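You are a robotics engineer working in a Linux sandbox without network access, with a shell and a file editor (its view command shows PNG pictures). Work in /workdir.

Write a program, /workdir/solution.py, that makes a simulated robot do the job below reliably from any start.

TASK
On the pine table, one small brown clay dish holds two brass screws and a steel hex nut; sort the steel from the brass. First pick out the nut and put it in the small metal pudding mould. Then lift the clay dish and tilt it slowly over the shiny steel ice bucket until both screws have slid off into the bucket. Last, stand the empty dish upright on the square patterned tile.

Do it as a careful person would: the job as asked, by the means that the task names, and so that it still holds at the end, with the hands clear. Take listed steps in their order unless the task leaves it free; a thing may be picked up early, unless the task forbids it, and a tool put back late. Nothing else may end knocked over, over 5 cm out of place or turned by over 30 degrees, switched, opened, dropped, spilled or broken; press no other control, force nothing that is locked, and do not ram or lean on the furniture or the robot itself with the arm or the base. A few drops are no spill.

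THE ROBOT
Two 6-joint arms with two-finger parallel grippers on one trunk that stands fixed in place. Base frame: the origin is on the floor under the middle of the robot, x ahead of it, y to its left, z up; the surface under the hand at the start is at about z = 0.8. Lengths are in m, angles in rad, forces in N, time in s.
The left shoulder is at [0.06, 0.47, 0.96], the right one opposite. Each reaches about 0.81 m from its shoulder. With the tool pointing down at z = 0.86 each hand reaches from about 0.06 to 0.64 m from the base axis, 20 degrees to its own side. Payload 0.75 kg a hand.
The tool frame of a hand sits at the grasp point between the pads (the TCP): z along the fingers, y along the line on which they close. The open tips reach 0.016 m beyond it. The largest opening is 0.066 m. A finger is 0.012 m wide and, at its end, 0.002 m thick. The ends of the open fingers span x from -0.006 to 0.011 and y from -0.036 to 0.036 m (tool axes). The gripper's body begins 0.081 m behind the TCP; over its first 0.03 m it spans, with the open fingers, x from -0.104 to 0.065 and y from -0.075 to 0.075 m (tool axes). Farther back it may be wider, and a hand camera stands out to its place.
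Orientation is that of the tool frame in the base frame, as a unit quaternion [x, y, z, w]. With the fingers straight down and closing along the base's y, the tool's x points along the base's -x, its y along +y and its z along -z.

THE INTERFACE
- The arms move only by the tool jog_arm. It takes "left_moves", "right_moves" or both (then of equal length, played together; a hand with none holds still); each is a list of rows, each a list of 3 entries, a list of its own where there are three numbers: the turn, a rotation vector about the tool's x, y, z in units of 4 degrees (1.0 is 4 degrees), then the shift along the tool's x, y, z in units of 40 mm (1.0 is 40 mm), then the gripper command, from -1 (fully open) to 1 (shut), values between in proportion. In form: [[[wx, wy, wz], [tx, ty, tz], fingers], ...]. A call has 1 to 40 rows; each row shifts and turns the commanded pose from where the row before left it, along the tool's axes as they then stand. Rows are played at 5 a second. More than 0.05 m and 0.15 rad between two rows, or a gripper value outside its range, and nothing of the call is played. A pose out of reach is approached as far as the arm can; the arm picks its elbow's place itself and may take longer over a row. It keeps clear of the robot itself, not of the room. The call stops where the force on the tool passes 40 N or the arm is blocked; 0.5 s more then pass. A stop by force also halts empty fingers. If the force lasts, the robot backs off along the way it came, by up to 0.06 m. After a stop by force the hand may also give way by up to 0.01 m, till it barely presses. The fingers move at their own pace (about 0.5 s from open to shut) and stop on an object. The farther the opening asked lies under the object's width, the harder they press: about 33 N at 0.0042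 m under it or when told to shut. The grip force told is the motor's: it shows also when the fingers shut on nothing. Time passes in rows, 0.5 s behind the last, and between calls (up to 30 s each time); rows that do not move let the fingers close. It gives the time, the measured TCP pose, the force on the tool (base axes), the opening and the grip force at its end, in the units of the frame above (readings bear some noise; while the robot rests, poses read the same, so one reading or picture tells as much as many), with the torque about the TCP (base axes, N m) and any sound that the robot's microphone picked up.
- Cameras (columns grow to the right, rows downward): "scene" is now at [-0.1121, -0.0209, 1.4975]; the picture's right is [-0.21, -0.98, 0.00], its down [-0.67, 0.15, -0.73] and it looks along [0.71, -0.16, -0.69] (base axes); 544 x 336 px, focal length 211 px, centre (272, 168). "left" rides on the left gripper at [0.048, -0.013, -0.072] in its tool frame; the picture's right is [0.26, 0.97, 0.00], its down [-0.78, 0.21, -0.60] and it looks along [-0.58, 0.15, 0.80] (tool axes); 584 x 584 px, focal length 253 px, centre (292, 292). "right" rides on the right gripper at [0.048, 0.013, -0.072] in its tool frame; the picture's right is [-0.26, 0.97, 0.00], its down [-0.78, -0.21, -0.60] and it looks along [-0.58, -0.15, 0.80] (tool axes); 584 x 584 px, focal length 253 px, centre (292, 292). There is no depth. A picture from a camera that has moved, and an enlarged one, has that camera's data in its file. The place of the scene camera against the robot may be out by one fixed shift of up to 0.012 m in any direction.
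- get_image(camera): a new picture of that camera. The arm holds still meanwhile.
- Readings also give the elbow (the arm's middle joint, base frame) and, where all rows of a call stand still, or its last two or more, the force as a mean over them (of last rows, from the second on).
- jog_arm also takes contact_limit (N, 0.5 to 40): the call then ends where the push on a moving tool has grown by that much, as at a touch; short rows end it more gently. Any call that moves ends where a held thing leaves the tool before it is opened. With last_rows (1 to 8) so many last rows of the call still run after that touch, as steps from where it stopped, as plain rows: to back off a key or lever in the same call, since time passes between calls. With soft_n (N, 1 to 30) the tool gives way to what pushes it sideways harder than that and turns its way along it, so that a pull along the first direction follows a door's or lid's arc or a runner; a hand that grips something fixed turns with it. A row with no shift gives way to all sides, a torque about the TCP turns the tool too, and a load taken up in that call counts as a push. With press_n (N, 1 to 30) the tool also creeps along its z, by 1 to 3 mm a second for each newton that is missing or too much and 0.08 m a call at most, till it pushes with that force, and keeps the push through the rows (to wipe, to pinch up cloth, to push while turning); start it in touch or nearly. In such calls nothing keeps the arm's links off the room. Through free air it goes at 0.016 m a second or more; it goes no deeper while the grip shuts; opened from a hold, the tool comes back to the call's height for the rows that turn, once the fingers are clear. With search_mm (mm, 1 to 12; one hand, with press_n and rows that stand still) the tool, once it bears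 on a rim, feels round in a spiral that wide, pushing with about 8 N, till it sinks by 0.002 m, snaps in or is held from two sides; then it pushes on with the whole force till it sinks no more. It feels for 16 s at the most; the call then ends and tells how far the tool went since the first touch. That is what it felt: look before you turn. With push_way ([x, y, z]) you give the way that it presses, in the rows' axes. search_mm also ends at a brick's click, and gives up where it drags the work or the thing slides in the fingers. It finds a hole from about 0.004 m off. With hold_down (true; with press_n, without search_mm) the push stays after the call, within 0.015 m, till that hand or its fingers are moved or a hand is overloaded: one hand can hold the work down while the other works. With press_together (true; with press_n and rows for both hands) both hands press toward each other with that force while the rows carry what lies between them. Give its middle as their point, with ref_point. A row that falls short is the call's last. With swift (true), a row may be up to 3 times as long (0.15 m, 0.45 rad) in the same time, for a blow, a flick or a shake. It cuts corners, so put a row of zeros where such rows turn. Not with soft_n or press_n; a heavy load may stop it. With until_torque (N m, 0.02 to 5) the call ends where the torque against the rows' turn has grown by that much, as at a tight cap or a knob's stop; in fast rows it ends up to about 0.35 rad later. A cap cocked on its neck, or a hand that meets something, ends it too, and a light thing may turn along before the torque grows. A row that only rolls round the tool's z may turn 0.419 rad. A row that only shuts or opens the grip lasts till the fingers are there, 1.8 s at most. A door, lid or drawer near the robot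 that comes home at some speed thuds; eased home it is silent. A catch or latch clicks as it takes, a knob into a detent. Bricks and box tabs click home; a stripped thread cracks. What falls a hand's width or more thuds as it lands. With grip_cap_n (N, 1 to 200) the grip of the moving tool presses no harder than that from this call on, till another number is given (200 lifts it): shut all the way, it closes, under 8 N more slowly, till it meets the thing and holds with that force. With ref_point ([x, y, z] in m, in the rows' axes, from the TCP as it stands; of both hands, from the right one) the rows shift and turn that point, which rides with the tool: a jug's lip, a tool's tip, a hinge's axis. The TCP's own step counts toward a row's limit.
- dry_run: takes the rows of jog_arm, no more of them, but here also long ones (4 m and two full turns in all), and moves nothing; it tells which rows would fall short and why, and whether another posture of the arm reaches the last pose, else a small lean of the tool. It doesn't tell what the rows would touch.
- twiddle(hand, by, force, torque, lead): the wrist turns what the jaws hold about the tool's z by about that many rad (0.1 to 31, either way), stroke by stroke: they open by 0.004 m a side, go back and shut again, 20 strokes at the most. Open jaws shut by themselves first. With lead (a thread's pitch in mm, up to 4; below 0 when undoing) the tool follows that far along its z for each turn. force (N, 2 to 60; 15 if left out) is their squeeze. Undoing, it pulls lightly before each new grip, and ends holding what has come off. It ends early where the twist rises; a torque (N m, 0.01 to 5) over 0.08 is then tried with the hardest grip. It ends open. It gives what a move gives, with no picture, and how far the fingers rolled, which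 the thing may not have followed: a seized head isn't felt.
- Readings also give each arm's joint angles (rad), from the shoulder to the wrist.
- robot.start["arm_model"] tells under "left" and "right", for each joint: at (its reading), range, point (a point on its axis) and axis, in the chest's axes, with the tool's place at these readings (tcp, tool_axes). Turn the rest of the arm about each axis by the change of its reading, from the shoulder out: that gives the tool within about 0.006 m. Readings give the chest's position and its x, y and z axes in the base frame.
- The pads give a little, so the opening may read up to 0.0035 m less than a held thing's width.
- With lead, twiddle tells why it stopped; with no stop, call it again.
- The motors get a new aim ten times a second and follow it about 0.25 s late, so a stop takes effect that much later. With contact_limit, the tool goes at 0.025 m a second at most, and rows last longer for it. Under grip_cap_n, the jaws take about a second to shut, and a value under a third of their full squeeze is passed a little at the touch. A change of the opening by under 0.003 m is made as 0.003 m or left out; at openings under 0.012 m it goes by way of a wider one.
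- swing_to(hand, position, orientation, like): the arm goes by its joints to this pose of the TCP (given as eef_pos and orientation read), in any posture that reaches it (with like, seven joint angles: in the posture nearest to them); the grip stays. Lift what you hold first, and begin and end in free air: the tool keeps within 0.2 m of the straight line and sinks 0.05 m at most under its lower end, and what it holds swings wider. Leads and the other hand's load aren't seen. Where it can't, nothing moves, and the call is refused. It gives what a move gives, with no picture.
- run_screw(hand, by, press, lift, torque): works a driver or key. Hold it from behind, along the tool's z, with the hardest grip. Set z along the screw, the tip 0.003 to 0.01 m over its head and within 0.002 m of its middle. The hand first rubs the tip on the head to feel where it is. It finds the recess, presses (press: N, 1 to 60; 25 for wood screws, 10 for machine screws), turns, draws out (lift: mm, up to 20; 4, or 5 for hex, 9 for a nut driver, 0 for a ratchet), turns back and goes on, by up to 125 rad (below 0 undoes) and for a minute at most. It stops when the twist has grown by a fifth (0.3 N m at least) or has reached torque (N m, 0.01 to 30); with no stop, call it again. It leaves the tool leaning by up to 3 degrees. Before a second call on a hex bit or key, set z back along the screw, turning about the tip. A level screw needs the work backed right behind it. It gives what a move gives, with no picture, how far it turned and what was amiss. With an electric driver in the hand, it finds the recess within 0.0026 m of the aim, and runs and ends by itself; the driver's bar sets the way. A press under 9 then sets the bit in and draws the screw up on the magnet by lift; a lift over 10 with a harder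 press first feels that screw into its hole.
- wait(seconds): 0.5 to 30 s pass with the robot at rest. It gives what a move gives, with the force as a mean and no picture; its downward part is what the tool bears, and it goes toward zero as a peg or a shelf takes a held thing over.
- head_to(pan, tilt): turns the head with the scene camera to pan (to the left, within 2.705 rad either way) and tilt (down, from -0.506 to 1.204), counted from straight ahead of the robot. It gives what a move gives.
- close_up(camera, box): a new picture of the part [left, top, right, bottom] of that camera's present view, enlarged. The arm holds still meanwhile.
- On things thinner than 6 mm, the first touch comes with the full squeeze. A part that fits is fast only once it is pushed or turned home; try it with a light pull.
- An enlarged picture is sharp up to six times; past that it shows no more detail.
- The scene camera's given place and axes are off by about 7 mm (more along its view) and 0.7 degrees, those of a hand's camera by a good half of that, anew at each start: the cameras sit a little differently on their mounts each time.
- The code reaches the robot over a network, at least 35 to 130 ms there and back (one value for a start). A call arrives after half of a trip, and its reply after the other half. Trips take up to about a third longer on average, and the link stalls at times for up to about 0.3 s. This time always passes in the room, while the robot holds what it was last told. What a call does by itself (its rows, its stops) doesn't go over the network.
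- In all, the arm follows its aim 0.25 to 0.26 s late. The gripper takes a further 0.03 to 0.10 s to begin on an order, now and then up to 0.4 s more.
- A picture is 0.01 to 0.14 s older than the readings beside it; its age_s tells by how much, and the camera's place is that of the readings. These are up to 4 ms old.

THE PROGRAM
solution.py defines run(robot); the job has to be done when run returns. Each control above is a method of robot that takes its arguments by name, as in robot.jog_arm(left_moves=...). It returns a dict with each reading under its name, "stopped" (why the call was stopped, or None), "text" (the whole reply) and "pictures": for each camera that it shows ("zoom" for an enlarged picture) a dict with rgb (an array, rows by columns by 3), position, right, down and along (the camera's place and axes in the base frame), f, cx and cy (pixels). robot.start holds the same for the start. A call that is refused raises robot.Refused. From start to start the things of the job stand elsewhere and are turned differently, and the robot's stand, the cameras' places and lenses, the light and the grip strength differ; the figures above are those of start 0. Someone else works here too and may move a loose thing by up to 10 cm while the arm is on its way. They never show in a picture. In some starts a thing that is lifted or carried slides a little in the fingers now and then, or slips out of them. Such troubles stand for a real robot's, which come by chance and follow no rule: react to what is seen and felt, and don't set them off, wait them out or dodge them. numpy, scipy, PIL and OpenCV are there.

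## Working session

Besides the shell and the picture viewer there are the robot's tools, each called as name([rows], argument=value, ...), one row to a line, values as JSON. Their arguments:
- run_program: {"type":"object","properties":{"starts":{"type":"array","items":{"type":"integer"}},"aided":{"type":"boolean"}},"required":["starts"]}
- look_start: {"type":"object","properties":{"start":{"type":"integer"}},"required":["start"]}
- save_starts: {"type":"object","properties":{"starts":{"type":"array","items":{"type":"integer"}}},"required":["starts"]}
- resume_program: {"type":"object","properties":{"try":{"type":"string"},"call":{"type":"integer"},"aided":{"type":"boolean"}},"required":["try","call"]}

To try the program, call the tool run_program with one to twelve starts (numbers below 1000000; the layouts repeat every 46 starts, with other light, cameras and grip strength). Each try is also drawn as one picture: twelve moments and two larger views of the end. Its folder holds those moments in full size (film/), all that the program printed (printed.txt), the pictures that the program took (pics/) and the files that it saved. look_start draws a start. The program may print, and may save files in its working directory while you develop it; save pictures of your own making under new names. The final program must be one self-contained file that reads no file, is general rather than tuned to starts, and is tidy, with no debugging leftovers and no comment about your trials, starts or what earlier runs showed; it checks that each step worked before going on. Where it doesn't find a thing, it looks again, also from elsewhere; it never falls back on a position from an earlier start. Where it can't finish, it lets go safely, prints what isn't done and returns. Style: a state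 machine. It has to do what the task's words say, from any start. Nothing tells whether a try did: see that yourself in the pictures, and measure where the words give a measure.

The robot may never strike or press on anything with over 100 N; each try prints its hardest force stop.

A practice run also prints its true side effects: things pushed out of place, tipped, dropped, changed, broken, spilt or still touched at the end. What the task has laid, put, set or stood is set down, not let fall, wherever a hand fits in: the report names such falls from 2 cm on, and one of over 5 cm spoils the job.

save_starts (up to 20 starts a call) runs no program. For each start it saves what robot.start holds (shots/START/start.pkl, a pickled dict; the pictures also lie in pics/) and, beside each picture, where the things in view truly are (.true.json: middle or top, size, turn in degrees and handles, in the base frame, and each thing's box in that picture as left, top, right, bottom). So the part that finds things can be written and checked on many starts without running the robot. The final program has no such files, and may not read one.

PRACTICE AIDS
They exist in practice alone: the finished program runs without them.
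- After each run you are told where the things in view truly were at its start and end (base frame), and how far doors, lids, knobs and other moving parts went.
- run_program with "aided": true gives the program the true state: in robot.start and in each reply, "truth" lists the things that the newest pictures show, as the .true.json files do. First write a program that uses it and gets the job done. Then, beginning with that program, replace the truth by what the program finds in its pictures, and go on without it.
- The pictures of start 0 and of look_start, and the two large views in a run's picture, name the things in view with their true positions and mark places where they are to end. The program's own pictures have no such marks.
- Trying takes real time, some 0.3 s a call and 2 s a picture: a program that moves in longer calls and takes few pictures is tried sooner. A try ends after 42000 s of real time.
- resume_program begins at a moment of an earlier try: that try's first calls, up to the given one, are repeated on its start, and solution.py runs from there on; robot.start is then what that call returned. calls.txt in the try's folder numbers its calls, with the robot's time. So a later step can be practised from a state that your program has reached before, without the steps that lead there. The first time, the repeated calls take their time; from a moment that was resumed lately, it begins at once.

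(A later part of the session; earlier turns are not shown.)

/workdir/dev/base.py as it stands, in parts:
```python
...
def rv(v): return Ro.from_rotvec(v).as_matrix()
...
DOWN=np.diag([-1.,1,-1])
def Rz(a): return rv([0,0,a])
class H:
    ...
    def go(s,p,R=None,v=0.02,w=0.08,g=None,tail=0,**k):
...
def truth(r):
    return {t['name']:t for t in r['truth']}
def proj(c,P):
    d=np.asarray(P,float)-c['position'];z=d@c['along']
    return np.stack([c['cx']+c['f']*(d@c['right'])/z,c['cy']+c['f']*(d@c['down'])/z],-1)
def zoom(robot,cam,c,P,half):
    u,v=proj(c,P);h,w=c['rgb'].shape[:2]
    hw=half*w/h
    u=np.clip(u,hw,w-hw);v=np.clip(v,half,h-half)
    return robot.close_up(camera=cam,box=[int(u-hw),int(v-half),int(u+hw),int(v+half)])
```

View /workdir/v/a.png

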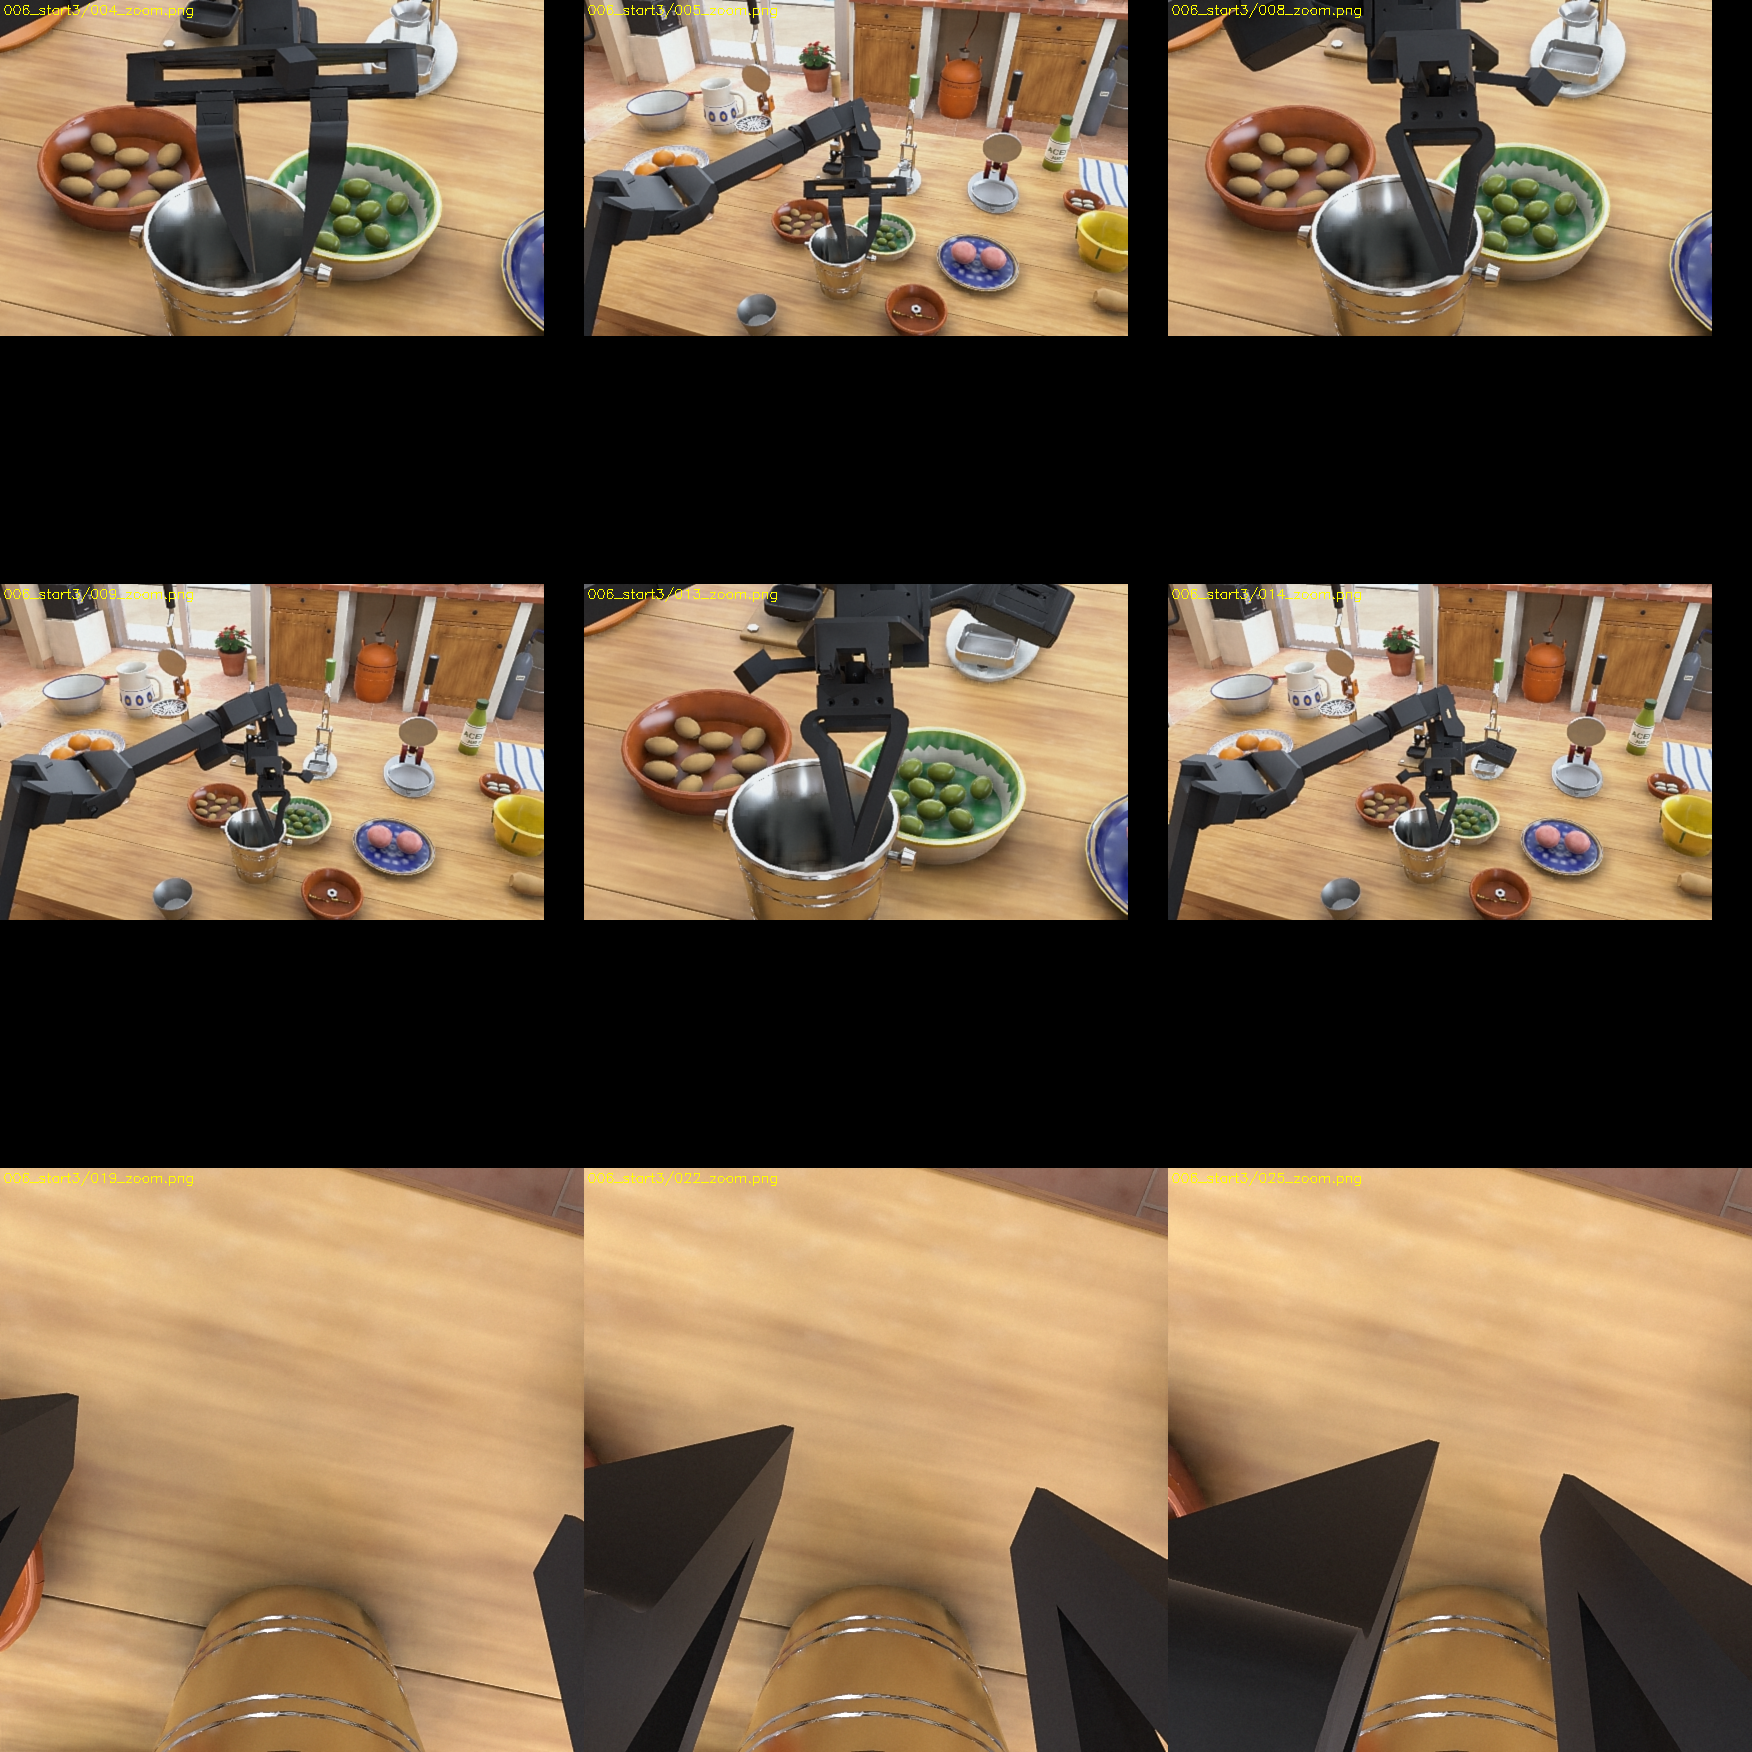

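```bash
cd /workdir; cat > t3.py <<'E'
exec(open('dev/base.py').read())
L=pickle.load(open('runs/006_start3/log.pkl','rb'))
ims=[]
for k,ax in [(0,1),(2,0),(4,0),(3,0)]:
    name,rd,r=L[k];c=r['pictures']['zoom']
    p=np.array(rd['left_eef_pos']);R=Ro.from_quat(rd['left_orientation']).as_matrix()
    s=0.0004 if k!=3 else 0.0006
    a=np.arange(-280,280)*s;z=np.arange(-480,80)*s
    A,Z=np.meshgrid(a,z)
    P=p+A[...,None]*R[:,ax]+Z[...,None]*R[:,2]
    uv=proj(c,P).astype(np.float32)
    im=cv2.remap(c['rgb'],uv[...,0],uv[...,1],cv2.INTER_CUBIC)
    im=(255*(im/255.)**0.55).astype(np.uint8)[...,::-1].copy()
    for t in np.arange(-0.3,0.3,0.02):
        i=int(round(t/s))
        cv2.line(im,(280+i,0),(280+i,560),(255,255,0) if abs(t)<1e-6 else (0,160,0),1);cv2.line(im,(0,480+i),(560,480+i),(255,255,0) if abs(t)<1e-6 else (0,160,0),1)
    ims.append(im)
cv2.imwrite('v/a.png',np.vstack([np.hstack(ims[:2]),np.hstack(ims[2:])]))
E
python3 t3.py
```

```text
(no output)
```

View /workdir/v/a.png

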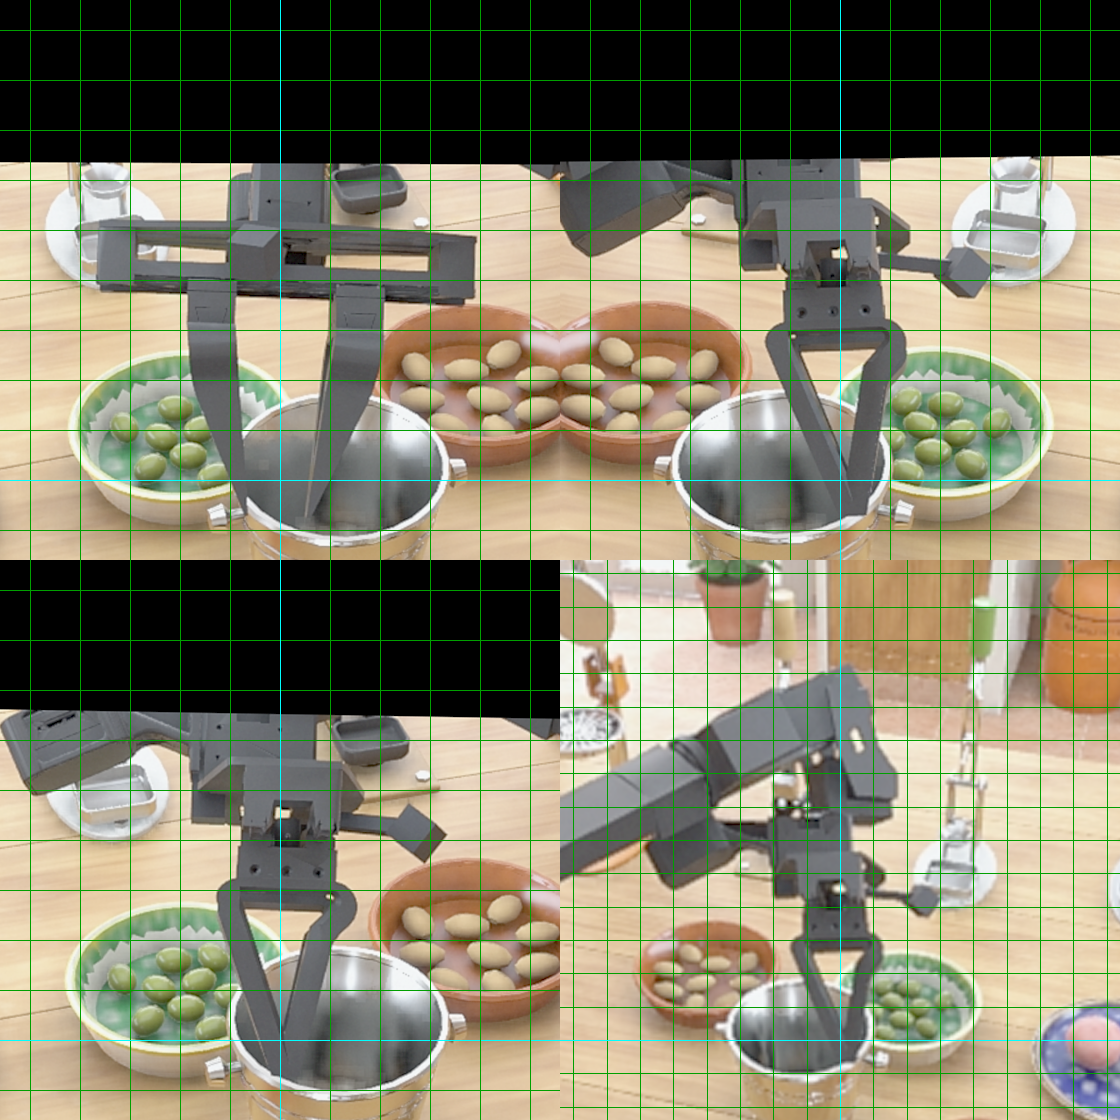

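```bash
cd /workdir; cat > dev/kin.py <<'E'
UPPER=np.hypot(0.3,0.0595);BEND=np.arctan2(0.0595,0.3);FORE=0.3;HAND=0.1998
SH={'left':np.array([0.06,0.47,0.96]),'right':np.array([0.06,-0.47,0.96])}
def Ry(a): return rv([0,a,0])
def qread(r,h):
    j=np.array(r[h+'_joint angles']);s=-1 if h=='left' else 1
    return j[[0,1,3,4,5,6]]*[s,1,1,s,1,s]
def fk(h,q):
    A=Rz(q[0]);B=A@Ry(q[1]+q[2]);R=B@Rz(q[3])@Ry(q[4])@Rz(q[5])
    w=SH[h]+A@Ry(q[1])@[0.0595,0,0.3]+B[:,2]*FORE
    return w+R[:,2]*HAND,R
def ik(h,p,R):
    w=p-R[:,2]*HAND-SH[h];q0=np.arctan2(w[1],w[0]);r=np.hypot(w[0],w[1]);d=np.hypot(r,w[2])
    c=(d*d-UPPER**2-FORE**2)/(2*UPPER*FORE)
    if c>1:return None
    e=np.arccos(c);a=np.arctan2(r,w[2])-np.arctan2(FORE*np.sin(e),UPPER+FORE*c)
    q1=a-BEND;q2=e+BEND
    M=(Rz(q0)@Ry(q1+q2)).T@R
    return np.array([q0,q1,q2,np.arctan2(M[1,2],M[0,2]),np.arccos(M[2,2]),np.arctan2(M[2,1],-M[2,0])])
def lean(h,p,t,yaw=0.):
    d=p-SH[h];az=np.arctan2(d[1],d[0])
    return Rz(az)@Ry(np.pi-t)@Rz(yaw)
def reach(h,p,yaw=0.,dmax=0.565):
    for t in np.radians(np.arange(0,80,3)):
        R=lean(h,p,t,yaw)
        if np.linalg.norm(p-R[:,2]*HAND-SH[h])<dmax:return R
E
cat > dev/e3.py <<'E'
def run(robot):
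    log=[]
    A={h:H(robot,h) for h in ('left','right')}
    for h,s in (('left',1),('right',-1)):
        log.append(('start',h,robot.start,robot.start))
        A[h].go([0.30,0.47*s,1.16],DOWN,v=0.04)
    robot.head_to(pan=0.0,tilt=0.85)
    r=robot.get_image(camera='scene');c=r['pictures']['scene'];T=truth(r);log.append(('scene',None,r,r))
    for n in ['small clay dish','flan mould','ice bucket','tile coaster']:
        r=zoom(robot,'scene',c,T[n]['centre'],30);log.append((n,'scene',r,r))
    d=np.array(T['small clay dish']['centre']);m=np.array(T['flan mould']['centre']);t=np.array(T['tile coaster']['centre']);b=np.array(T['ice bucket']['centre'])
    for h,s in (('left',1),('right',-1)):
        a=A[h]
        def shot(n,p,yaw,g,z=False):
            R=reach(h,p,yaw)
            if R is None or R[2,2]>-0.5:return
            if np.linalg.norm((p-a.p)[:2])>0.05:
                a.go([a.p[0],a.p[1],1.02],v=0.04);a.go([p[0],p[1],1.02],R,v=0.04,w=0.14,g=g)
            a.go(p,R,g=g,w=0.14,tail=1)
            print('   ik',ik(h,p,R)-qread(a.last,h))
            r=robot.get_image(camera=h);log.append((n,h,a.last,r,(a.p,a.R)))
        for dz,yaw in [(0.16,0),(0.12,1.0),(0.12,-1.0),(0.10,0),(0.06,0)]:
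            shot('dish',d+[0,0,dz],yaw,0.1)
        for dz in (0.12,0.06): shot('mould',m+[0,0,dz],0,0.5)
        shot('bucket',b+[-0.03,0,0.14],0,0.5)
        for dz,yaw in [(0.14,0),(0.08,0)]: shot('tile',t+[-0.03,0,dz],yaw,0.5)
        a.go([a.p[0],a.p[1],1.05],v=0.04);a.go([0.30,0.47*s,1.16],DOWN,v=0.04,w=0.14)
    pickle.dump(log,open('log.pkl','wb'))
E
cat dev/base.py dev/kin.py dev/e3.py > solution.py
```

```text
(no output)
```

run_program(starts=[14,20,39,58,70,101], aided=true)

```text
start 14: the program ran to its end; ended at 74 s after 62 calls; force stops 0; side effects: none; picture: runs/007_start14/film.png
truly, at the start (base frame, m): hex nut middle [0.455, -0.09, 0.81], turned 93.0 degrees; flan mould middle [0.369, 0.045, 0.824], turned -173.0 degrees; small clay dish middle [0.444, -0.09, 0.817], turned 90.0 degrees; ice bucket middle [0.484, 0.08, 0.859], turned 90.0 degrees; brass screw middle [0.436, -0.067, 0.81], turned 89.0 degrees; brass screw middle [0.443, -0.11, 0.81], turned 96.0 degrees; tile coaster middle [0.398, -0.297, 0.804], turned 127.0 degrees
truly, at the end (base frame, m): hex nut middle [0.455, -0.09, 0.81], turned 93.0 degrees; flan mould middle [0.369, 0.045, 0.824], turned -173.0 degrees; small clay dish middle [0.444, -0.09, 0.817], turned 90.0 degrees; ice bucket middle [0.484, 0.08, 0.859], turned 90.0 degrees; brass screw middle [0.436, -0.067, 0.81], turned 89.0 degrees; brass screw middle [0.443, -0.11, 0.81], turned 96.0 degrees; tile coaster middle [0.398, -0.297, 0.804], turned 127.0 degrees
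7] gap 0.0301 q [0.784, 0.742, 0.0, 1.026, -0.007, 1.367, -0.002] 
   ik [-0.0038  0.0025  0.0136  0.007  -0.0095  0.002 ]
t 54.3 cmd [ 0.444 -0.09   1.02 ] err mm [ 0.3 -0.8  1.9] deg [-0.08 -0.41 -0.14] F [-20.0, -19.5, -10.2] gap 0.0301 q [0.782, 0.778, 0.0, 0.489, -0.005, 1.873, 0.0] 
t 55.7 cmd [0.369 0.045 1.02 ] err mm [  3.3  -0.6 -21.3] deg [-2.13  1.31 -0.29] F [18.0, 28.0, 6.7] gap 0.017 q [1.025, 0.712, 0.0, 0.724, 0.0, 1.382, 0.0] 
t 57.3 cmd [0.369 0.045 0.944] err mm [  0.9  -1.4 -18.6] deg [-1.82  0.91 -0.01] F [13.9, 22.0, 1.9] gap 0.017 q [1.028, 0.693, 0.0, 1.005, -0.003, 1.114, -0.002] 
   ik [ 0.0024 -0.035   0.0095  0.003  -0.0114  0.002 ]
t 59.1 cmd [0.369 0.045 0.884] err mm [ 1.  -0.7  1.1] deg [-0.31 -0.24  0.05] F [-9.3, -16.3, -0.9] gap 0.017 q [1.03, 0.784, 0.0, 0.963, -0.007, 1.136, 0.0] 
   ik [ 0.0004 -0.0014  0.0054  0.007  -0.0072  0.    ]
t 60.8 cmd [0.369 0.045 1.02 ] err mm [0.8 0.1 0.5] deg [-0.14 -0.24 -0.26] F [-8.0, -14.2, -3.8] gap 0.017 q [1.031, 0.892, 0.0, 0.298, -0.007, 1.689, 0.002] 
t 62.2 cmd [0.454 0.08  1.02 ] err mm [ -0.4   1.8 -26.6] deg [-2.29  1.61  0.22] F [18.5, 27.8, 2.4] gap 0.017 q [0.951, 0.726, 0.0, 0.857, -0.003, 0.822, 0.0] 
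t 63.5 cmd [0.454 0.08  0.999] err mm [ -0.3   1.6 -23.8] deg [-1.94  1.26  0.13] F [17.3, 23.4, 1.6] gap 0.017 q [0.951, 0.723, 0.0, 0.925, -0.003, 0.749, 0.002] 
   ik [-0.0018 -0.0392  0.011   0.003  -0.0126 -0.002 ]
t 64.4 cmd [0.454 0.08  1.02 ] err mm [ -0.5   1.  -31.1] deg [-2.3   1.49  0.07] F [0.3, 0.5, -7.7] gap 0.017 q [0.951, 0.723, 0.0, 0.878, -0.003, 0.805, 0.002] 
t 67.1 cmd [ 0.368 -0.297  1.02 ] err mm [ 2.   4.6 -6.8] deg [0.25 0.42 0.11] F [13.6, 8.2, 0.9] gap 0.017 q [0.517, 0.009, 0.0, 1.717, 0.007, 1.422, 0.002] 
t 68.7 cmd [ 0.368 -0.297  0.944] err mm [-0.3  2.4  4.6] deg [ 0.62 -0.55  0.  ] F [1.5, 1.2, 7.9] gap 0.017 q [0.515, 0.042, 0.0, 1.902, 0.007, 1.185, 0.0] 
   ik [-0.0032  0.0107  0.0011 -0.007   0.0009 -0.    ]
t 70.5 cmd [ 0.368 -0.297  0.884] err mm [0.7 3.1 5.1] deg [ 0.62 -0.55  0.  ] F [-0.1, 1.5, 6.3] gap 0.017 q [0.515, 0.134, 0.0, 2.002, 0.007, 0.991, 0.0] 
   ik [-0.0032  0.0114  0.0035 -0.007  -0.0002  0.    ]
t 72.2 cmd [ 0.368 -0.297  1.05 ] err mm [  0.3   1.  -12. ] deg [-0.35  1.33 -0.14] F [1.2, 1.1, -7.9] gap 0.017 q [0.511, 0.0, 0.0, 1.646, 0.005, 1.52, 0.0] 
t 74.1 cmd [ 0.3  -0.47  1.16] err mm [ 1.7 -0.1 -8.4] deg [ 0.92  1.03 -0.11] F [2.6, 0.3, -7.2] gap 0.017 q [-0.012, -0.332, 0.0, 1.604, 0.016, 1.888, -0.007]

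start 20: the program ran to its end; ended at 71 s after 62 calls; force stops 0; side effects: none; picture: runs/007_start20/film.png
truly, at the start (base frame, m): hex nut middle [0.443, -0.04, 0.81], turned 93.0 degrees; flan mould middle [0.346, 0.098, 0.824], turned -43.0 degrees; small clay dish middle [0.432, -0.04, 0.817], turned 90.0 degrees; ice bucket middle [0.472, 0.13, 0.859], turned 90.0 degrees; brass screw middle [0.424, -0.017, 0.81], turned 89.0 degrees; brass screw middle [0.431, -0.06, 0.81], turned 96.0 degrees; tile coaster middle [0.427, -0.198, 0.804], turned 59.0 degrees
truly, at the end (base frame, m): hex nut middle [0.443, -0.04, 0.81], turned 93.0 degrees; flan mould middle [0.346, 0.098, 0.824], turned -43.0 degrees; small clay dish middle [0.432, -0.04, 0.817], turned 90.0 degrees; ice bucket middle [0.472, 0.13, 0.859], turned 90.0 degrees; brass screw middle [0.424, -0.017, 0.81], turned 89.0 degrees; brass screw middle [0.431, -0.06, 0.81], turned 96.0 degrees; tile coaster middle [0.427, -0.198, 0.804], turned 59.0 degrees; wooden pestle middle [0.602, -0.471, 0.818], turned -90.0 degrees
] gap 0.03 q [0.857, 0.773, 0.0, 0.979, 0.005, 1.281, -0.003] 
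   ik [ 0.0006  0.0053  0.0017 -0.005  -0.0032  0.003 ]
t 51.5 cmd [ 0.432 -0.04   1.02 ] err mm [ 1.4 -0.8  6.2] deg [ 0.85 -0.42  0.  ] F [-3.4, -5.3, 0.5] gap 0.03 q [0.852, 0.904, 0.0, 0.236, 0.007, 1.883, -0.003] 
t 53.1 cmd [0.346 0.098 1.02 ] err mm [  0.7  -1.  -24. ] deg [-2.55  1.53 -0.06] F [2.4, 4.0, -3.9] gap 0.016 q [1.101, 0.74, 0.0, 0.719, 0.002, 1.211, 0.0] 
t 54.6 cmd [0.346 0.098 0.944] err mm [ -0.2  -0.9 -14.4] deg [-1.45  0.8   0.09] F [11.4, 21.2, 2.4] gap 0.016 q [1.103, 0.723, 0.0, 0.983, 0.003, 0.942, -0.005] 
   ik [ 0.0013 -0.0266  0.0082 -0.003  -0.0116  0.005 ]
t 56.3 cmd [0.346 0.098 0.884] err mm [-0.8 -1.4  2.9] deg [-0.02 -0.03  0.13] F [-12.4, -24.6, -0.6] gap 0.016 q [1.105, 0.808, 0.0, 0.946, 0.0, 0.969, -0.003] 
   ik [-0.0007  0.0108 -0.0099 -0.     -0.0013  0.003 ]
t 57.8 cmd [0.346 0.098 1.02 ] err mm [ 0.7 -1.7  3.2] deg [ 0.13 -0.18 -0.14] F [-8.6, -18.0, -4.5] gap 0.016 q [1.103, 0.904, 0.0, 0.304, -0.002, 1.511, -0.002] 
t 59.3 cmd [0.442 0.13  1.02 ] err mm [ -2.4   1.  -19. ] deg [-1.91  1.3   0.16] F [14.4, 23.4, 3.0] gap 0.016 q [1.007, 0.754, 0.0, 0.89, 0.0, 0.545, 0.0] 
t 60.5 cmd [0.442 0.13  0.999] err mm [ -1.    0.4 -11. ] deg [-0.9   0.86  0.09] F [11.5, 18.5, 3.1] gap 0.016 q [1.004, 0.752, 0.0, 0.946, 0.009, 0.471, -0.005] 
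   ik [-0.0001 -0.015   0.0024 -0.009  -0.0097  0.005 ]
t 61.3 cmd [0.442 0.13  1.02 ] err mm [ -0.9  -0.2 -25.3] deg [-1.75  1.45 -0.02] F [-2.6, -4.9, -7.3] gap 0.016 q [1.004, 0.754, 0.0, 0.911, 0.005, 0.52, -0.002] 
t 63.6 cmd [ 0.397 -0.198  1.02 ] err mm [  2.5   3.7 -10.2] deg [0.06 0.87 0.25] F [15.3, 13.4, 1.8] gap 0.016 q [0.677, 0.283, 0.0, 1.361, 0.01, 1.511, -0.007] 
t 65.2 cmd [ 0.397 -0.198  0.944] err mm [-0.2  0.4  6.8] deg [ 0.91 -0.17  0.25] F [2.0, 1.9, 7.5] gap 0.016 q [0.675, 0.284, 0.0, 1.557, 0.01, 1.286, -0.01] 
   ik [ 0.0041  0.0158  0.0021 -0.01   -0.0033  0.01  ]
t 66.8 cmd [ 0.397 -0.198  0.884] err mm [0.2 1.4 6.8] deg [ 0.91 -0.17  0.25] F [1.3, 2.4, 7.0] gap 0.016 q [0.677, 0.36, 0.0, 1.658, 0.01, 1.114, -0.01] 
   ik [ 0.0021  0.0126  0.003  -0.01   -0.006   0.01  ]
t 68.4 cmd [ 0.397 -0.198  1.05 ] err mm [  0.9   0.5 -15.1] deg [-0.61  1.73  0.25] F [-0.3, 0.3, -9.0] gap 0.016 q [0.674, 0.281, 0.0, 1.281, 0.01, 1.611, -0.01] 
t 70.7 cmd [ 0.3  -0.47  1.16] err mm [ 4.5 -0.9 -7.9] deg [1.03 1.26 0.23] F [2.1, 1.4, -7.6] gap 0.016 q [-0.017, -0.319, 0.0, 1.593, 0.017, 1.892, -0.019]

start 39: the program ran to its end; ended at 69 s after 58 calls; force stops 0; side effects: none; picture: runs/007_start39/film.png
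truly, at the start (base frame, m): hex nut middle [0.491, 0.01, 0.81], turned 93.0 degrees; flan mould middle [0.344, 0.033, 0.824], turned 17.0 degrees; small clay dish middle [0.48, 0.01, 0.817], turned 90.0 degrees; ice bucket middle [0.52, 0.18, 0.859], turned 90.0 degrees; brass screw middle [0.472, 0.033, 0.81], turned 89.0 degrees; brass screw middle [0.479, -0.01, 0.81], turned 96.0 degrees; tile coaster middle [0.501, -0.21, 0.804], turned -13.0 degrees
truly, at the end (base frame, m): hex nut middle [0.491, 0.01, 0.81], turned 93.0 degrees; flan mould middle [0.344, 0.033, 0.824], turned 17.0 degrees; small clay dish middle [0.48, 0.01, 0.817], turned 90.0 degrees; ice bucket middle [0.52, 0.18, 0.859], turned 90.0 degrees; brass screw middle [0.472, 0.033, 0.81], turned 89.0 degrees; brass screw middle [0.479, -0.01, 0.81], turned 96.0 degrees; tile coaster middle [0.501, -0.21, 0.804], turned -13.0 degrees
.01  0.937] err mm [ 0.4 -1.5 -5. ] deg [-0.88  0.23 -0.43] F [-1.6, -2.2, 2.6] gap 0.0301 q [0.853, 0.717, 0.0, 0.99, -0.014, 0.925, -0.99] 
   ik [-0.001  -0.0082  0.0023  0.014  -0.0081 -0.01  ]
t 50.1 cmd [0.48  0.01  0.917] err mm [ 0.4 -1.5 -3.8] deg [-0.79 -0.33  0.44] F [-17.8, -18.2, -3.3] gap 0.0301 q [0.852, 0.764, 0.0, 0.951, -0.01, 0.962, -0.009] 
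   ik [-0.     -0.0032 -0.0031  0.01   -0.0003  0.009 ]
t 51.4 cmd [0.48  0.01  0.877] err mm [ 1.  -3.2  1.1] deg [-0.58 -0.48  0.35] F [2.9, 4.3, 6.5] gap 0.0301 q [0.85, 0.789, 0.0, 1.025, -0.01, 0.859, -0.009] 
   ik [ 0.002   0.0068 -0.0064  0.01   -0.0031  0.009 ]
t 53.0 cmd [0.48 0.01 1.02] err mm [ 2.  -3.7 -5.6] deg [-0.76 -0.14 -0.04] F [-19.1, -22.2, -9.7] gap 0.0301 q [0.848, 0.782, 0.0, 0.578, -0.009, 1.319, -0.007] 
t 54.5 cmd [0.344 0.033 1.02 ] err mm [  3.6  -0.6 -26.2] deg [-2.28  0.51  0.02] F [15.2, 26.1, 4.2] gap 0.0169 q [1.054, 0.691, 0.0, 0.761, -0.012, 1.468, -0.005] 
t 56.1 cmd [0.344 0.033 0.944] err mm [  1.9  -1.9 -19.7] deg [-2.3   0.48  0.28] F [9.7, 18.3, 3.3] gap 0.0169 q [1.056, 0.681, 0.0, 1.012, -0.012, 1.227, -0.005] 
   ik [ 0.0008 -0.0394  0.0098  0.012  -0.0106  0.005 ]
t 57.7 cmd [0.344 0.033 0.884] err mm [ 1.1 -3.2 -4.2] deg [-0.89 -0.42 -0.03] F [-6.3, -9.6, 2.7] gap 0.0169 q [1.058, 0.77, 0.0, 0.99, -0.014, 1.236, 0.002] 
   ik [-0.0012 -0.0024 -0.0085  0.014  -0.0006 -0.002 ]
t 59.2 cmd [0.344 0.033 1.02 ] err mm [ 1.7  1.6 -7.3] deg [-0.84 -0.25 -0.27] F [-7.9, -14.1, -3.1] gap 0.0169 q [1.059, 0.899, 0.0, 0.297, -0.014, 1.801, 0.002] 
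t 61.2 cmd [ 0.471 -0.21   1.02 ] err mm [  1.9   4.7 -17.5] deg [-1.26  1.07  0.31] F [20.0, 13.1, 2.8] gap 0.0169 q [0.572, 0.501, 0.0, 1.044, -0.009, 1.625, 0.003] 
t 62.8 cmd [ 0.471 -0.21   0.944] err mm [ 0.4  0.2 -7.2] deg [-0.96  0.44  0.31] F [10.5, 6.5, 4.6] gap 0.0169 q [0.567, 0.497, 0.0, 1.269, -0.009, 1.391, -0.002] 
   ik [-0.003  -0.0167  0.0051  0.009  -0.0038  0.002 ]
t 64.5 cmd [ 0.471 -0.21   0.884] err mm [1.4 0.6 1.6] deg [-0.27 -0.32  0.31] F [3.0, 2.1, 6.0] gap 0.0169 q [0.567, 0.539, 0.0, 1.375, -0.009, 1.225, -0.002] 
   ik [-0.003  -0.0014  0.0102  0.009  -0.0062  0.002 ]
t 66.2 cmd [ 0.471 -0.21   1.05 ] err mm [  1.6  -0.3 -11.3] deg [-1.2   0.85  0.2 ] F [-8.6, -4.7, -8.4] gap 0.0169 q [0.565, 0.497, 0.0, 0.93, -0.009, 1.738, -0.003] 
t 68.5 cmd [ 0.3  -0.47  1.16] err mm [ 5.6  1.5 -3.8] deg [-0.11  0.    0.23] F [9.8, 1.1, 6.7] gap 0.0169 q [0.007, -0.326, 0.0, 1.581, -0.002, 1.887, 0.003]

start 58: the program ran to its end; ended at 72 s after 58 calls; force stops 0; side effects: none; picture: runs/007_start58/film.png
truly, at the start (base frame, m): hex nut middle [0.494, 0.01, 0.81], turned 93.0 degrees; flan mould middle [0.367, 0.209, 0.824], turned 84.0 degrees; small clay dish middle [0.483, 0.01, 0.817], turned 90.0 degrees; ice bucket middle [0.523, 0.18, 0.859], turned 90.0 degrees; brass screw middle [0.475, 0.033, 0.81], turned 89.0 degrees; brass screw middle [0.482, -0.01, 0.81], turned 96.0 degrees; tile coaster middle [0.391, -0.185, 0.804], turned -15.0 degrees
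truly, at the end (base frame, m): hex nut middle [0.494, 0.01, 0.81], turned 93.0 degrees; flan mould middle [0.367, 0.209, 0.824], turned 84.0 degrees; small clay dish middle [0.483, 0.01, 0.817], turned 90.0 degrees; ice bucket middle [0.523, 0.18, 0.859], turned 90.0 degrees; brass screw middle [0.482, -0.01, 0.81], turned 96.0 degrees; tile coaster middle [0.391, -0.185, 0.804], turned -15.0 degrees
007] 
t 46.1 cmd [ 0.3  -0.47  1.02] err mm [1.4 0.6 1.5] deg [ 0.11  0.46 -0.11] F [8.2, -0.2, 5.5] gap 0.066 q [0.002, -0.374, 0.0, 2.079, 0.002, 1.447, 0.002] 
t 49.4 cmd [0.483 0.01  1.02 ] err mm [-0.4 -3.5 -4.2] deg [-0.85  0.16 -0.42] F [-18.4, -21.2, -8.3] gap 0.0299 q [0.848, 0.661, 0.0, 0.827, -0.01, 1.089, 0.007] 
t 50.8 cmd [0.483 0.01  0.977] err mm [ 1.  -1.  -3.7] deg [-0.77  0.19 -0.29] F [6.2, 7.6, 6.2] gap 0.0299 q [0.848, 0.672, 0.0, 0.951, -0.007, 0.955, 0.003] 
   ik [ 0.0004 -0.0099  0.0092  0.007  -0.0117 -0.003 ]
t 53.3 cmd [0.483 0.01  0.937] err mm [-0.5 -1.3 -2.3] deg [-0.94  0.01  0.22] F [-12.4, -15.9, -2.5] gap 0.0299 q [0.85, 0.723, 0.0, 0.97, -0.009, 0.935, 0.997] 
   ik [-0.0016 -0.0051  0.0059  0.009  -0.0107  0.003 ]
t 57.2 cmd [0.483 0.01  0.937] err mm [-0.4 -1.1 -4.5] deg [-0.52  0.09 -0.17] F [6.8, 8.0, 5.1] gap 0.0299 q [0.85, 0.723, 0.0, 0.979, -0.009, 0.925, -0.995] 
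   ik [-0.0016 -0.0051 -0.0031  0.009  -0.0007 -0.005 ]
t 59.8 cmd [0.483 0.01  0.917] err mm [-0.1 -0.7 -0.1] deg [-0.7  -0.25  0.37] F [-0.3, 0.1, 3.9] gap 0.0299 q [0.85, 0.733, 0.0, 1.012, -0.007, 0.88, -0.007] 
   ik [-0.0016 -0.0014  0.0064  0.007  -0.0119  0.007 ]
t 61.1 cmd [0.483 0.01  0.877] err mm [-1.3 -2.  -5. ] deg [-0.72  0.16 -0.04] F [-17.2, -18.6, 0.4] gap 0.0299 q [0.85, 0.808, 0.0, 1.009, -0.009, 0.867, 0.003] 
   ik [-0.0016 -0.0035 -0.0066  0.009  -0.0035 -0.003 ]
t 62.6 cmd [0.483 0.01  1.02 ] err mm [ 0.1 -0.8 -4.3] deg [-0.65  0.07 -0.16] F [-20.2, -24.6, -9.0] gap 0.0299 q [0.85, 0.813, 0.0, 0.517, -0.009, 1.349, 0.003] 
t 64.5 cmd [ 0.361 -0.185  1.02 ] err mm [  1.9   3.8 -12. ] deg [-1.08  0.55  0.1 ] F [13.2, 13.6, 2.0] gap 0.0169 q [0.764, 0.223, 0.0, 1.456, -0.007, 1.484, 0.005] 
t 66.1 cmd [ 0.361 -0.185  0.944] err mm [0.4 0.  3.8] deg [-0.04 -0.51 -0.  ] F [2.6, 2.2, 6.9] gap 0.0169 q [0.761, 0.234, 0.0, 1.642, -0.007, 1.26, 0.002] 
   ik [-0.0029  0.0071  0.004   0.007  -0.0055 -0.002 ]
t 67.8 cmd [ 0.361 -0.185  0.884] err mm [1.4 0.8 3.8] deg [ 0.06 -0.47  0.1 ] F [2.3, 2.4, 6.6] gap 0.0169 q [0.759, 0.312, 0.0, 1.74, -0.007, 1.082, 0.002] 
   ik [-0.0009  0.0067  0.0069  0.007  -0.006  -0.002 ]
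t 69.7 cmd [ 0.361 -0.185  1.05 ] err mm [  0.5   0.2 -17.4] deg [-1.74  1.28 -0.  ] F [0.0, 0.5, -8.4] gap 0.0169 q [0.761, 0.216, 0.0, 1.381, -0.007, 1.583, 0.002] 
t 71.9 cmd [ 0.3  -0.47  1.16] err mm [ 1.7  2.1 -6.5] deg [0.11 1.03 0.34] F [1.3, 0.5, -8.1] gap 0.0169 q [0.007, -0.328, 0.0, 1.595, 0.002, 1.895, 0.002]

start 70: the program ran to its end; ended at 85 s after 68 calls; force stops 0; side effects: none; picture: runs/007_start70/film.png
truly, at the start (base frame, m): hex nut middle [0.458, -0.04, 0.81], turned 93.0 degrees; flan mould middle [0.339, 0.096, 0.824], turned -118.0 degrees; small clay dish middle [0.447, -0.04, 0.817], turned 90.0 degrees; ice bucket middle [0.487, 0.13, 0.859], turned 90.0 degrees; brass screw middle [0.446, -0.06, 0.81], turned 96.0 degrees; tile coaster middle [0.382, -0.199, 0.804], turned -64.0 degrees
truly, at the end (base frame, m): hex nut middle [0.458, -0.04, 0.81], turned 93.0 degrees; flan mould middle [0.339, 0.096, 0.824], turned -118.0 degrees; small clay dish middle [0.447, -0.04, 0.817], turned 90.0 degrees; ice bucket middle [0.487, 0.13, 0.859], turned 90.0 degrees; brass screw middle [0.446, -0.06, 0.81], turned 96.0 degrees; tile coaster middle [0.382, -0.199, 0.804], turned -64.0 degrees; wooden pestle middle [0.602, -0.471, 0.818], turned -90.0 degrees
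ap 0.03 q [0.836, 0.768, 0.0, 0.99, 0.002, 1.223, -0.007] 
   ik [ 0.002   0.0095 -0.0031 -0.002  -0.0029  0.007 ]
t 64.4 cmd [ 0.447 -0.04   1.02 ] err mm [-0.5 -0.1  0.7] deg [-0.04  0.05  0.44] F [-10.7, -10.7, -4.1] gap 0.03 q [0.838, 0.887, 0.0, 0.293, 0.002, 1.808, -0.009] 
t 66.1 cmd [0.339 0.096 1.02 ] err mm [  0.9  -2.1 -13.5] deg [-1.8   0.85 -0.07] F [3.8, 5.5, 0.4] gap 0.0159 q [1.11, 0.759, 0.0, 0.641, 0.002, 1.307, -0.002] 
t 67.7 cmd [0.339 0.096 0.944] err mm [  1.8  -1.8 -17.7] deg [-1.85  0.72 -0.16] F [11.9, 25.1, 0.8] gap 0.0159 q [1.11, 0.747, 0.0, 0.93, -0.003, 1.03, 0.0] 
   ik [ 0.0028 -0.033   0.0127  0.003  -0.0163 -0.    ]
t 69.6 cmd [0.339 0.096 0.884] err mm [ 1.4 -1.3  4.8] deg [ 0.26 -0.18  0.07] F [-7.9, -15.9, 0.8] gap 0.0159 q [1.11, 0.787, 0.0, 0.983, -0.002, 0.949, -0.005] 
   ik [ 0.0028  0.009  -0.004   0.002  -0.0013  0.005 ]
t 71.4 cmd [0.339 0.096 1.02 ] err mm [-0.5 -1.6  3.2] deg [ 0.1  -0.18  0.21] F [-12.5, -25.9, -8.9] gap 0.0159 q [1.112, 0.817, 0.0, 0.473, 0.0, 1.431, -0.005] 
t 73.1 cmd [0.457 0.13  1.02 ] err mm [-2.7 -0.4 -2.1] deg [-1.03  0.31  0.28] F [2.8, 3.6, 3.6] gap 0.0159 q [0.99, 0.744, 0.0, 0.892, -0.002, 0.476, -0.005] 
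t 74.3 cmd [0.457 0.13  0.999] err mm [-1.1 -0.1  6.5] deg [-0.11 -0.18  0.17] F [0.5, 1.4, 6.0] gap 0.0159 q [0.988, 0.749, 0.0, 0.935, 0.003, 0.412, -0.009] 
   ik [-0.0017  0.0061  0.0103 -0.003  -0.018   0.009 ]
t 75.3 cmd [0.457 0.13  1.02 ] err mm [-1.4 -0.2 -5.6] deg [-0.68  0.21  0.28] F [-12.0, -16.6, -4.3] gap 0.0159 q [0.986, 0.747, 0.0, 0.899, 0.007, 0.461, -0.012] 
t 77.8 cmd [ 0.352 -0.199  1.02 ] err mm [ 3.3  4.9 -6.5] deg [0.09 0.4  0.06] F [11.4, 12.3, 2.1] gap 0.0159 q [0.749, 0.161, 0.0, 1.522, 0.005, 1.464, -0.002] 
t 79.4 cmd [ 0.352 -0.199  0.944] err mm [0.7 0.4 6.6] deg [ 0.59 -0.26  0.06] F [0.8, 1.2, 6.1] gap 0.0159 q [0.745, 0.18, 0.0, 1.71, 0.003, 1.241, -0.005] 
   ik [ 0.0031  0.0109  0.0078 -0.003  -0.0081  0.005 ]
t 81.2 cmd [ 0.352 -0.199  0.884] err mm [1.2 0.2 6.6] deg [ 0.64 -0.37 -0.05] F [0.8, 1.2, 6.3] gap 0.0159 q [0.745, 0.258, 0.0, 1.815, 0.003, 1.058, -0.005] 
   ik [ 0.0031  0.0145  0.0034 -0.003  -0.0074  0.005 ]
t 82.9 cmd [ 0.352 -0.199  1.05 ] err mm [  0.1   0.2 -11.5] deg [-0.76  1.3   0.21] F [0.1, 1.1, -7.1] gap 0.0159 q [0.745, 0.15, 0.0, 1.452, 0.005, 1.564, -0.007] 
t 85.2 cmd [ 0.3  -0.47  1.16] err mm [ 2.9 -1.8 -7.2] deg [1.03 1.26 0.34] F [2.0, 0.3, -7.5] gap 0.0159 q [-0.023, -0.325, 0.0, 1.595, 0.019, 1.894, -0.024]

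start 101: the program ran to its end; ended at 67 s after 58 calls; force stops 0; side effects: none; picture: runs/007_start101/film.png
truly, at the start (base frame, m): hex nut middle [0.531, 0.016, 0.81], turned 93.0 degrees; flan mould middle [0.4, 0.151, 0.824], turned -81.0 degrees; small clay dish middle [0.52, 0.016, 0.817], turned 90.0 degrees; ice bucket middle [0.559, 0.204, 0.859], turned 82.0 degrees; brass screw middle [0.512, 0.039, 0.81], turned 89.0 degrees; brass screw middle [0.519, -0.004, 0.81], turned 96.0 degrees; tile coaster middle [0.524, -0.172, 0.804], turned 7.0 degrees
truly, at the end (base frame, m): hex nut middle [0.531, 0.016, 0.81], turned 93.0 degrees; flan mould middle [0.4, 0.151, 0.824], turned -81.0 degrees; small clay dish middle [0.52, 0.016, 0.817], turned 90.0 degrees; ice bucket middle [0.559, 0.204, 0.859], turned 82.0 degrees; brass screw middle [0.512, 0.039, 0.81], turned 89.0 degrees; brass screw middle [0.519, -0.004, 0.81], turned 96.0 degrees; tile coaster middle [0.524, -0.172, 0.804], turned 7.0 degrees
6.3 cmd [0.52  0.016 0.937] err mm [ 0.4 -1.  -3.2] deg [-0.78  0.03 -0.03] F [3.0, 4.0, 4.8] gap 0.03 q [0.813, 0.752, 0.0, 0.981, -0.01, 0.738, -0.997] 
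   ik [-0.0001 -0.0063  0.0039  0.01   -0.0077 -0.003 ]
t 48.7 cmd [0.52  0.016 0.917] err mm [-0.3 -1.8 -3.1] deg [-0.72 -0.11  0.28] F [-13.1, -12.3, 0.5] gap 0.03 q [0.813, 0.796, 0.0, 0.948, -0.007, 0.778, -0.007] 
   ik [-0.0001 -0.0013 -0.0077  0.007   0.0002  0.007 ]
t 49.9 cmd [0.52  0.016 0.877] err mm [ 2.4 -0.9  1.9] deg [-0.32 -0.3   0.11] F [1.8, 2.6, 6.4] gap 0.03 q [0.81, 0.836, 0.0, 0.991, -0.005, 0.686, -0.005] 
   ik [ 0.0029 -0.0015  0.0108  0.005  -0.0091  0.005 ]
t 51.3 cmd [0.52  0.016 1.02 ] err mm [  5.    1.9 -20.4] deg [-1.54  0.87 -0.08] F [-6.6, -7.2, -7.2] gap 0.03 q [0.812, 0.86, 0.0, 0.527, -0.005, 1.155, -0.003] 
t 52.8 cmd [0.4   0.151 1.02 ] err mm [ 2.5 -3.5 -9.7] deg [-1.41  0.19 -0.22] F [-11.6, -23.4, -4.0] gap 0.0168 q [1.066, 0.784, 0.0, 0.756, -0.01, 0.735, 0.0] 
t 54.4 cmd [0.4   0.151 0.944] err mm [ 3.1 -1.4 -4. ] deg [-0.82 -0.3   0.08] F [1.7, 2.5, 6.0] gap 0.0168 q [1.066, 0.815, 0.0, 0.939, -0.01, 0.508, -0.003] 
   ik [ 0.0039 -0.0083  0.009   0.01   -0.0112  0.003 ]
t 56.0 cmd [0.4   0.151 0.884] err mm [ 2.4 -2.6 -9. ] deg [-1.36  0.08 -0.1 ] F [-10.6, -20.9, 2.7] gap 0.0168 q [1.066, 0.911, 0.0, 0.948, -0.012, 0.468, 0.0] 
   ik [ 0.0039 -0.0156  0.0092  0.012  -0.0168  0.    ]
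t 57.4 cmd [0.4   0.151 1.02 ] err mm [  3.7   0.1 -40.4] deg [-3.26  1.04 -0.36] F [0.5, 0.9, -7.7] gap 0.0168 q [1.068, 0.883, 0.0, 0.63, -0.014, 0.846, 0.003] 
t 59.7 cmd [ 0.494 -0.172  1.02 ] err mm [-2.2  1.7  1.1] deg [-0.15 -0.29  0.08] F [-23.3, -16.3, -10.0] gap 0.0168 q [0.609, 0.665, 0.0, 0.702, -0.005, 1.775, 0.003] 
t 61.2 cmd [ 0.494 -0.172  0.944] err mm [ 0.3 -0.3 -1.5] deg [-0.4   0.12  0.08] F [7.1, 5.4, 5.1] gap 0.0168 q [0.602, 0.648, 0.0, 0.993, -0.005, 1.506, 0.0] 
   ik [-0.0003 -0.0065  0.0062  0.005  -0.0051 -0.    ]
t 62.9 cmd [ 0.494 -0.172  0.884] err mm [ 1.3 -0.6  3.8] deg [-0.15 -0.29  0.08] F [2.4, 2.4, 5.8] gap 0.0168 q [0.6, 0.677, 0.0, 1.124, -0.005, 1.337, -0.002] 
   ik [ 0.0017  0.0043  0.0069  0.005  -0.0077  0.002 ]
t 64.5 cmd [ 0.494 -0.172  1.05 ] err mm [ 1.5 -0.6 -1.9] deg [-0.15 -0.29  0.08] F [-22.1, -15.7, -10.3] gap 0.0168 q [0.6, 0.737, 0.0, 0.473, -0.005, 1.927, -0.003] 
t 67.0 cmd [ 0.3  -0.47  1.16] err mm [ 4.4  4.1 -4.3] deg [-0.11  0.46  0.34] F [11.4, 0.8, 6.1] gap 0.0168 q [0.017, -0.325, 0.0, 1.583, -0.002, 1.894, 0.01]
```

```bash
cd /workdir; cat > t4.py <<'E'
exec(open('dev/base.py').read())
L=pickle.load(open(sys.argv[1]+'/log.pkl','rb'))
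ims=[]
for e in L:
    if e[1] in('left','right') and e[0]!='start':
        c=e[3]['pictures'][e[1]];im=c['rgb'][...,::-1].copy()
        for t in e[3]['truth']:
            P=np.array(t['centre']);P[2]=t['foot_top_z'][1]
            u,v=proj(c,P)
            if (P-c['position'])@c['along']>0:cv2.circle(im,(int(u),int(v)),3,(255,0,255),-1)
        ims.append(cv2.resize(im,None,fx=.6,fy=.6,interpolation=cv2.INTER_AREA))
while len(ims)%5:ims.append(ims[0]*0)
cv2.imwrite('v/a.png',np.vstack([np.hstack(ims[i:i+5]) for i in range(0,len(ims),5)]))
E
python3 t4.py runs/007_start70
```

```text
(no output)
```

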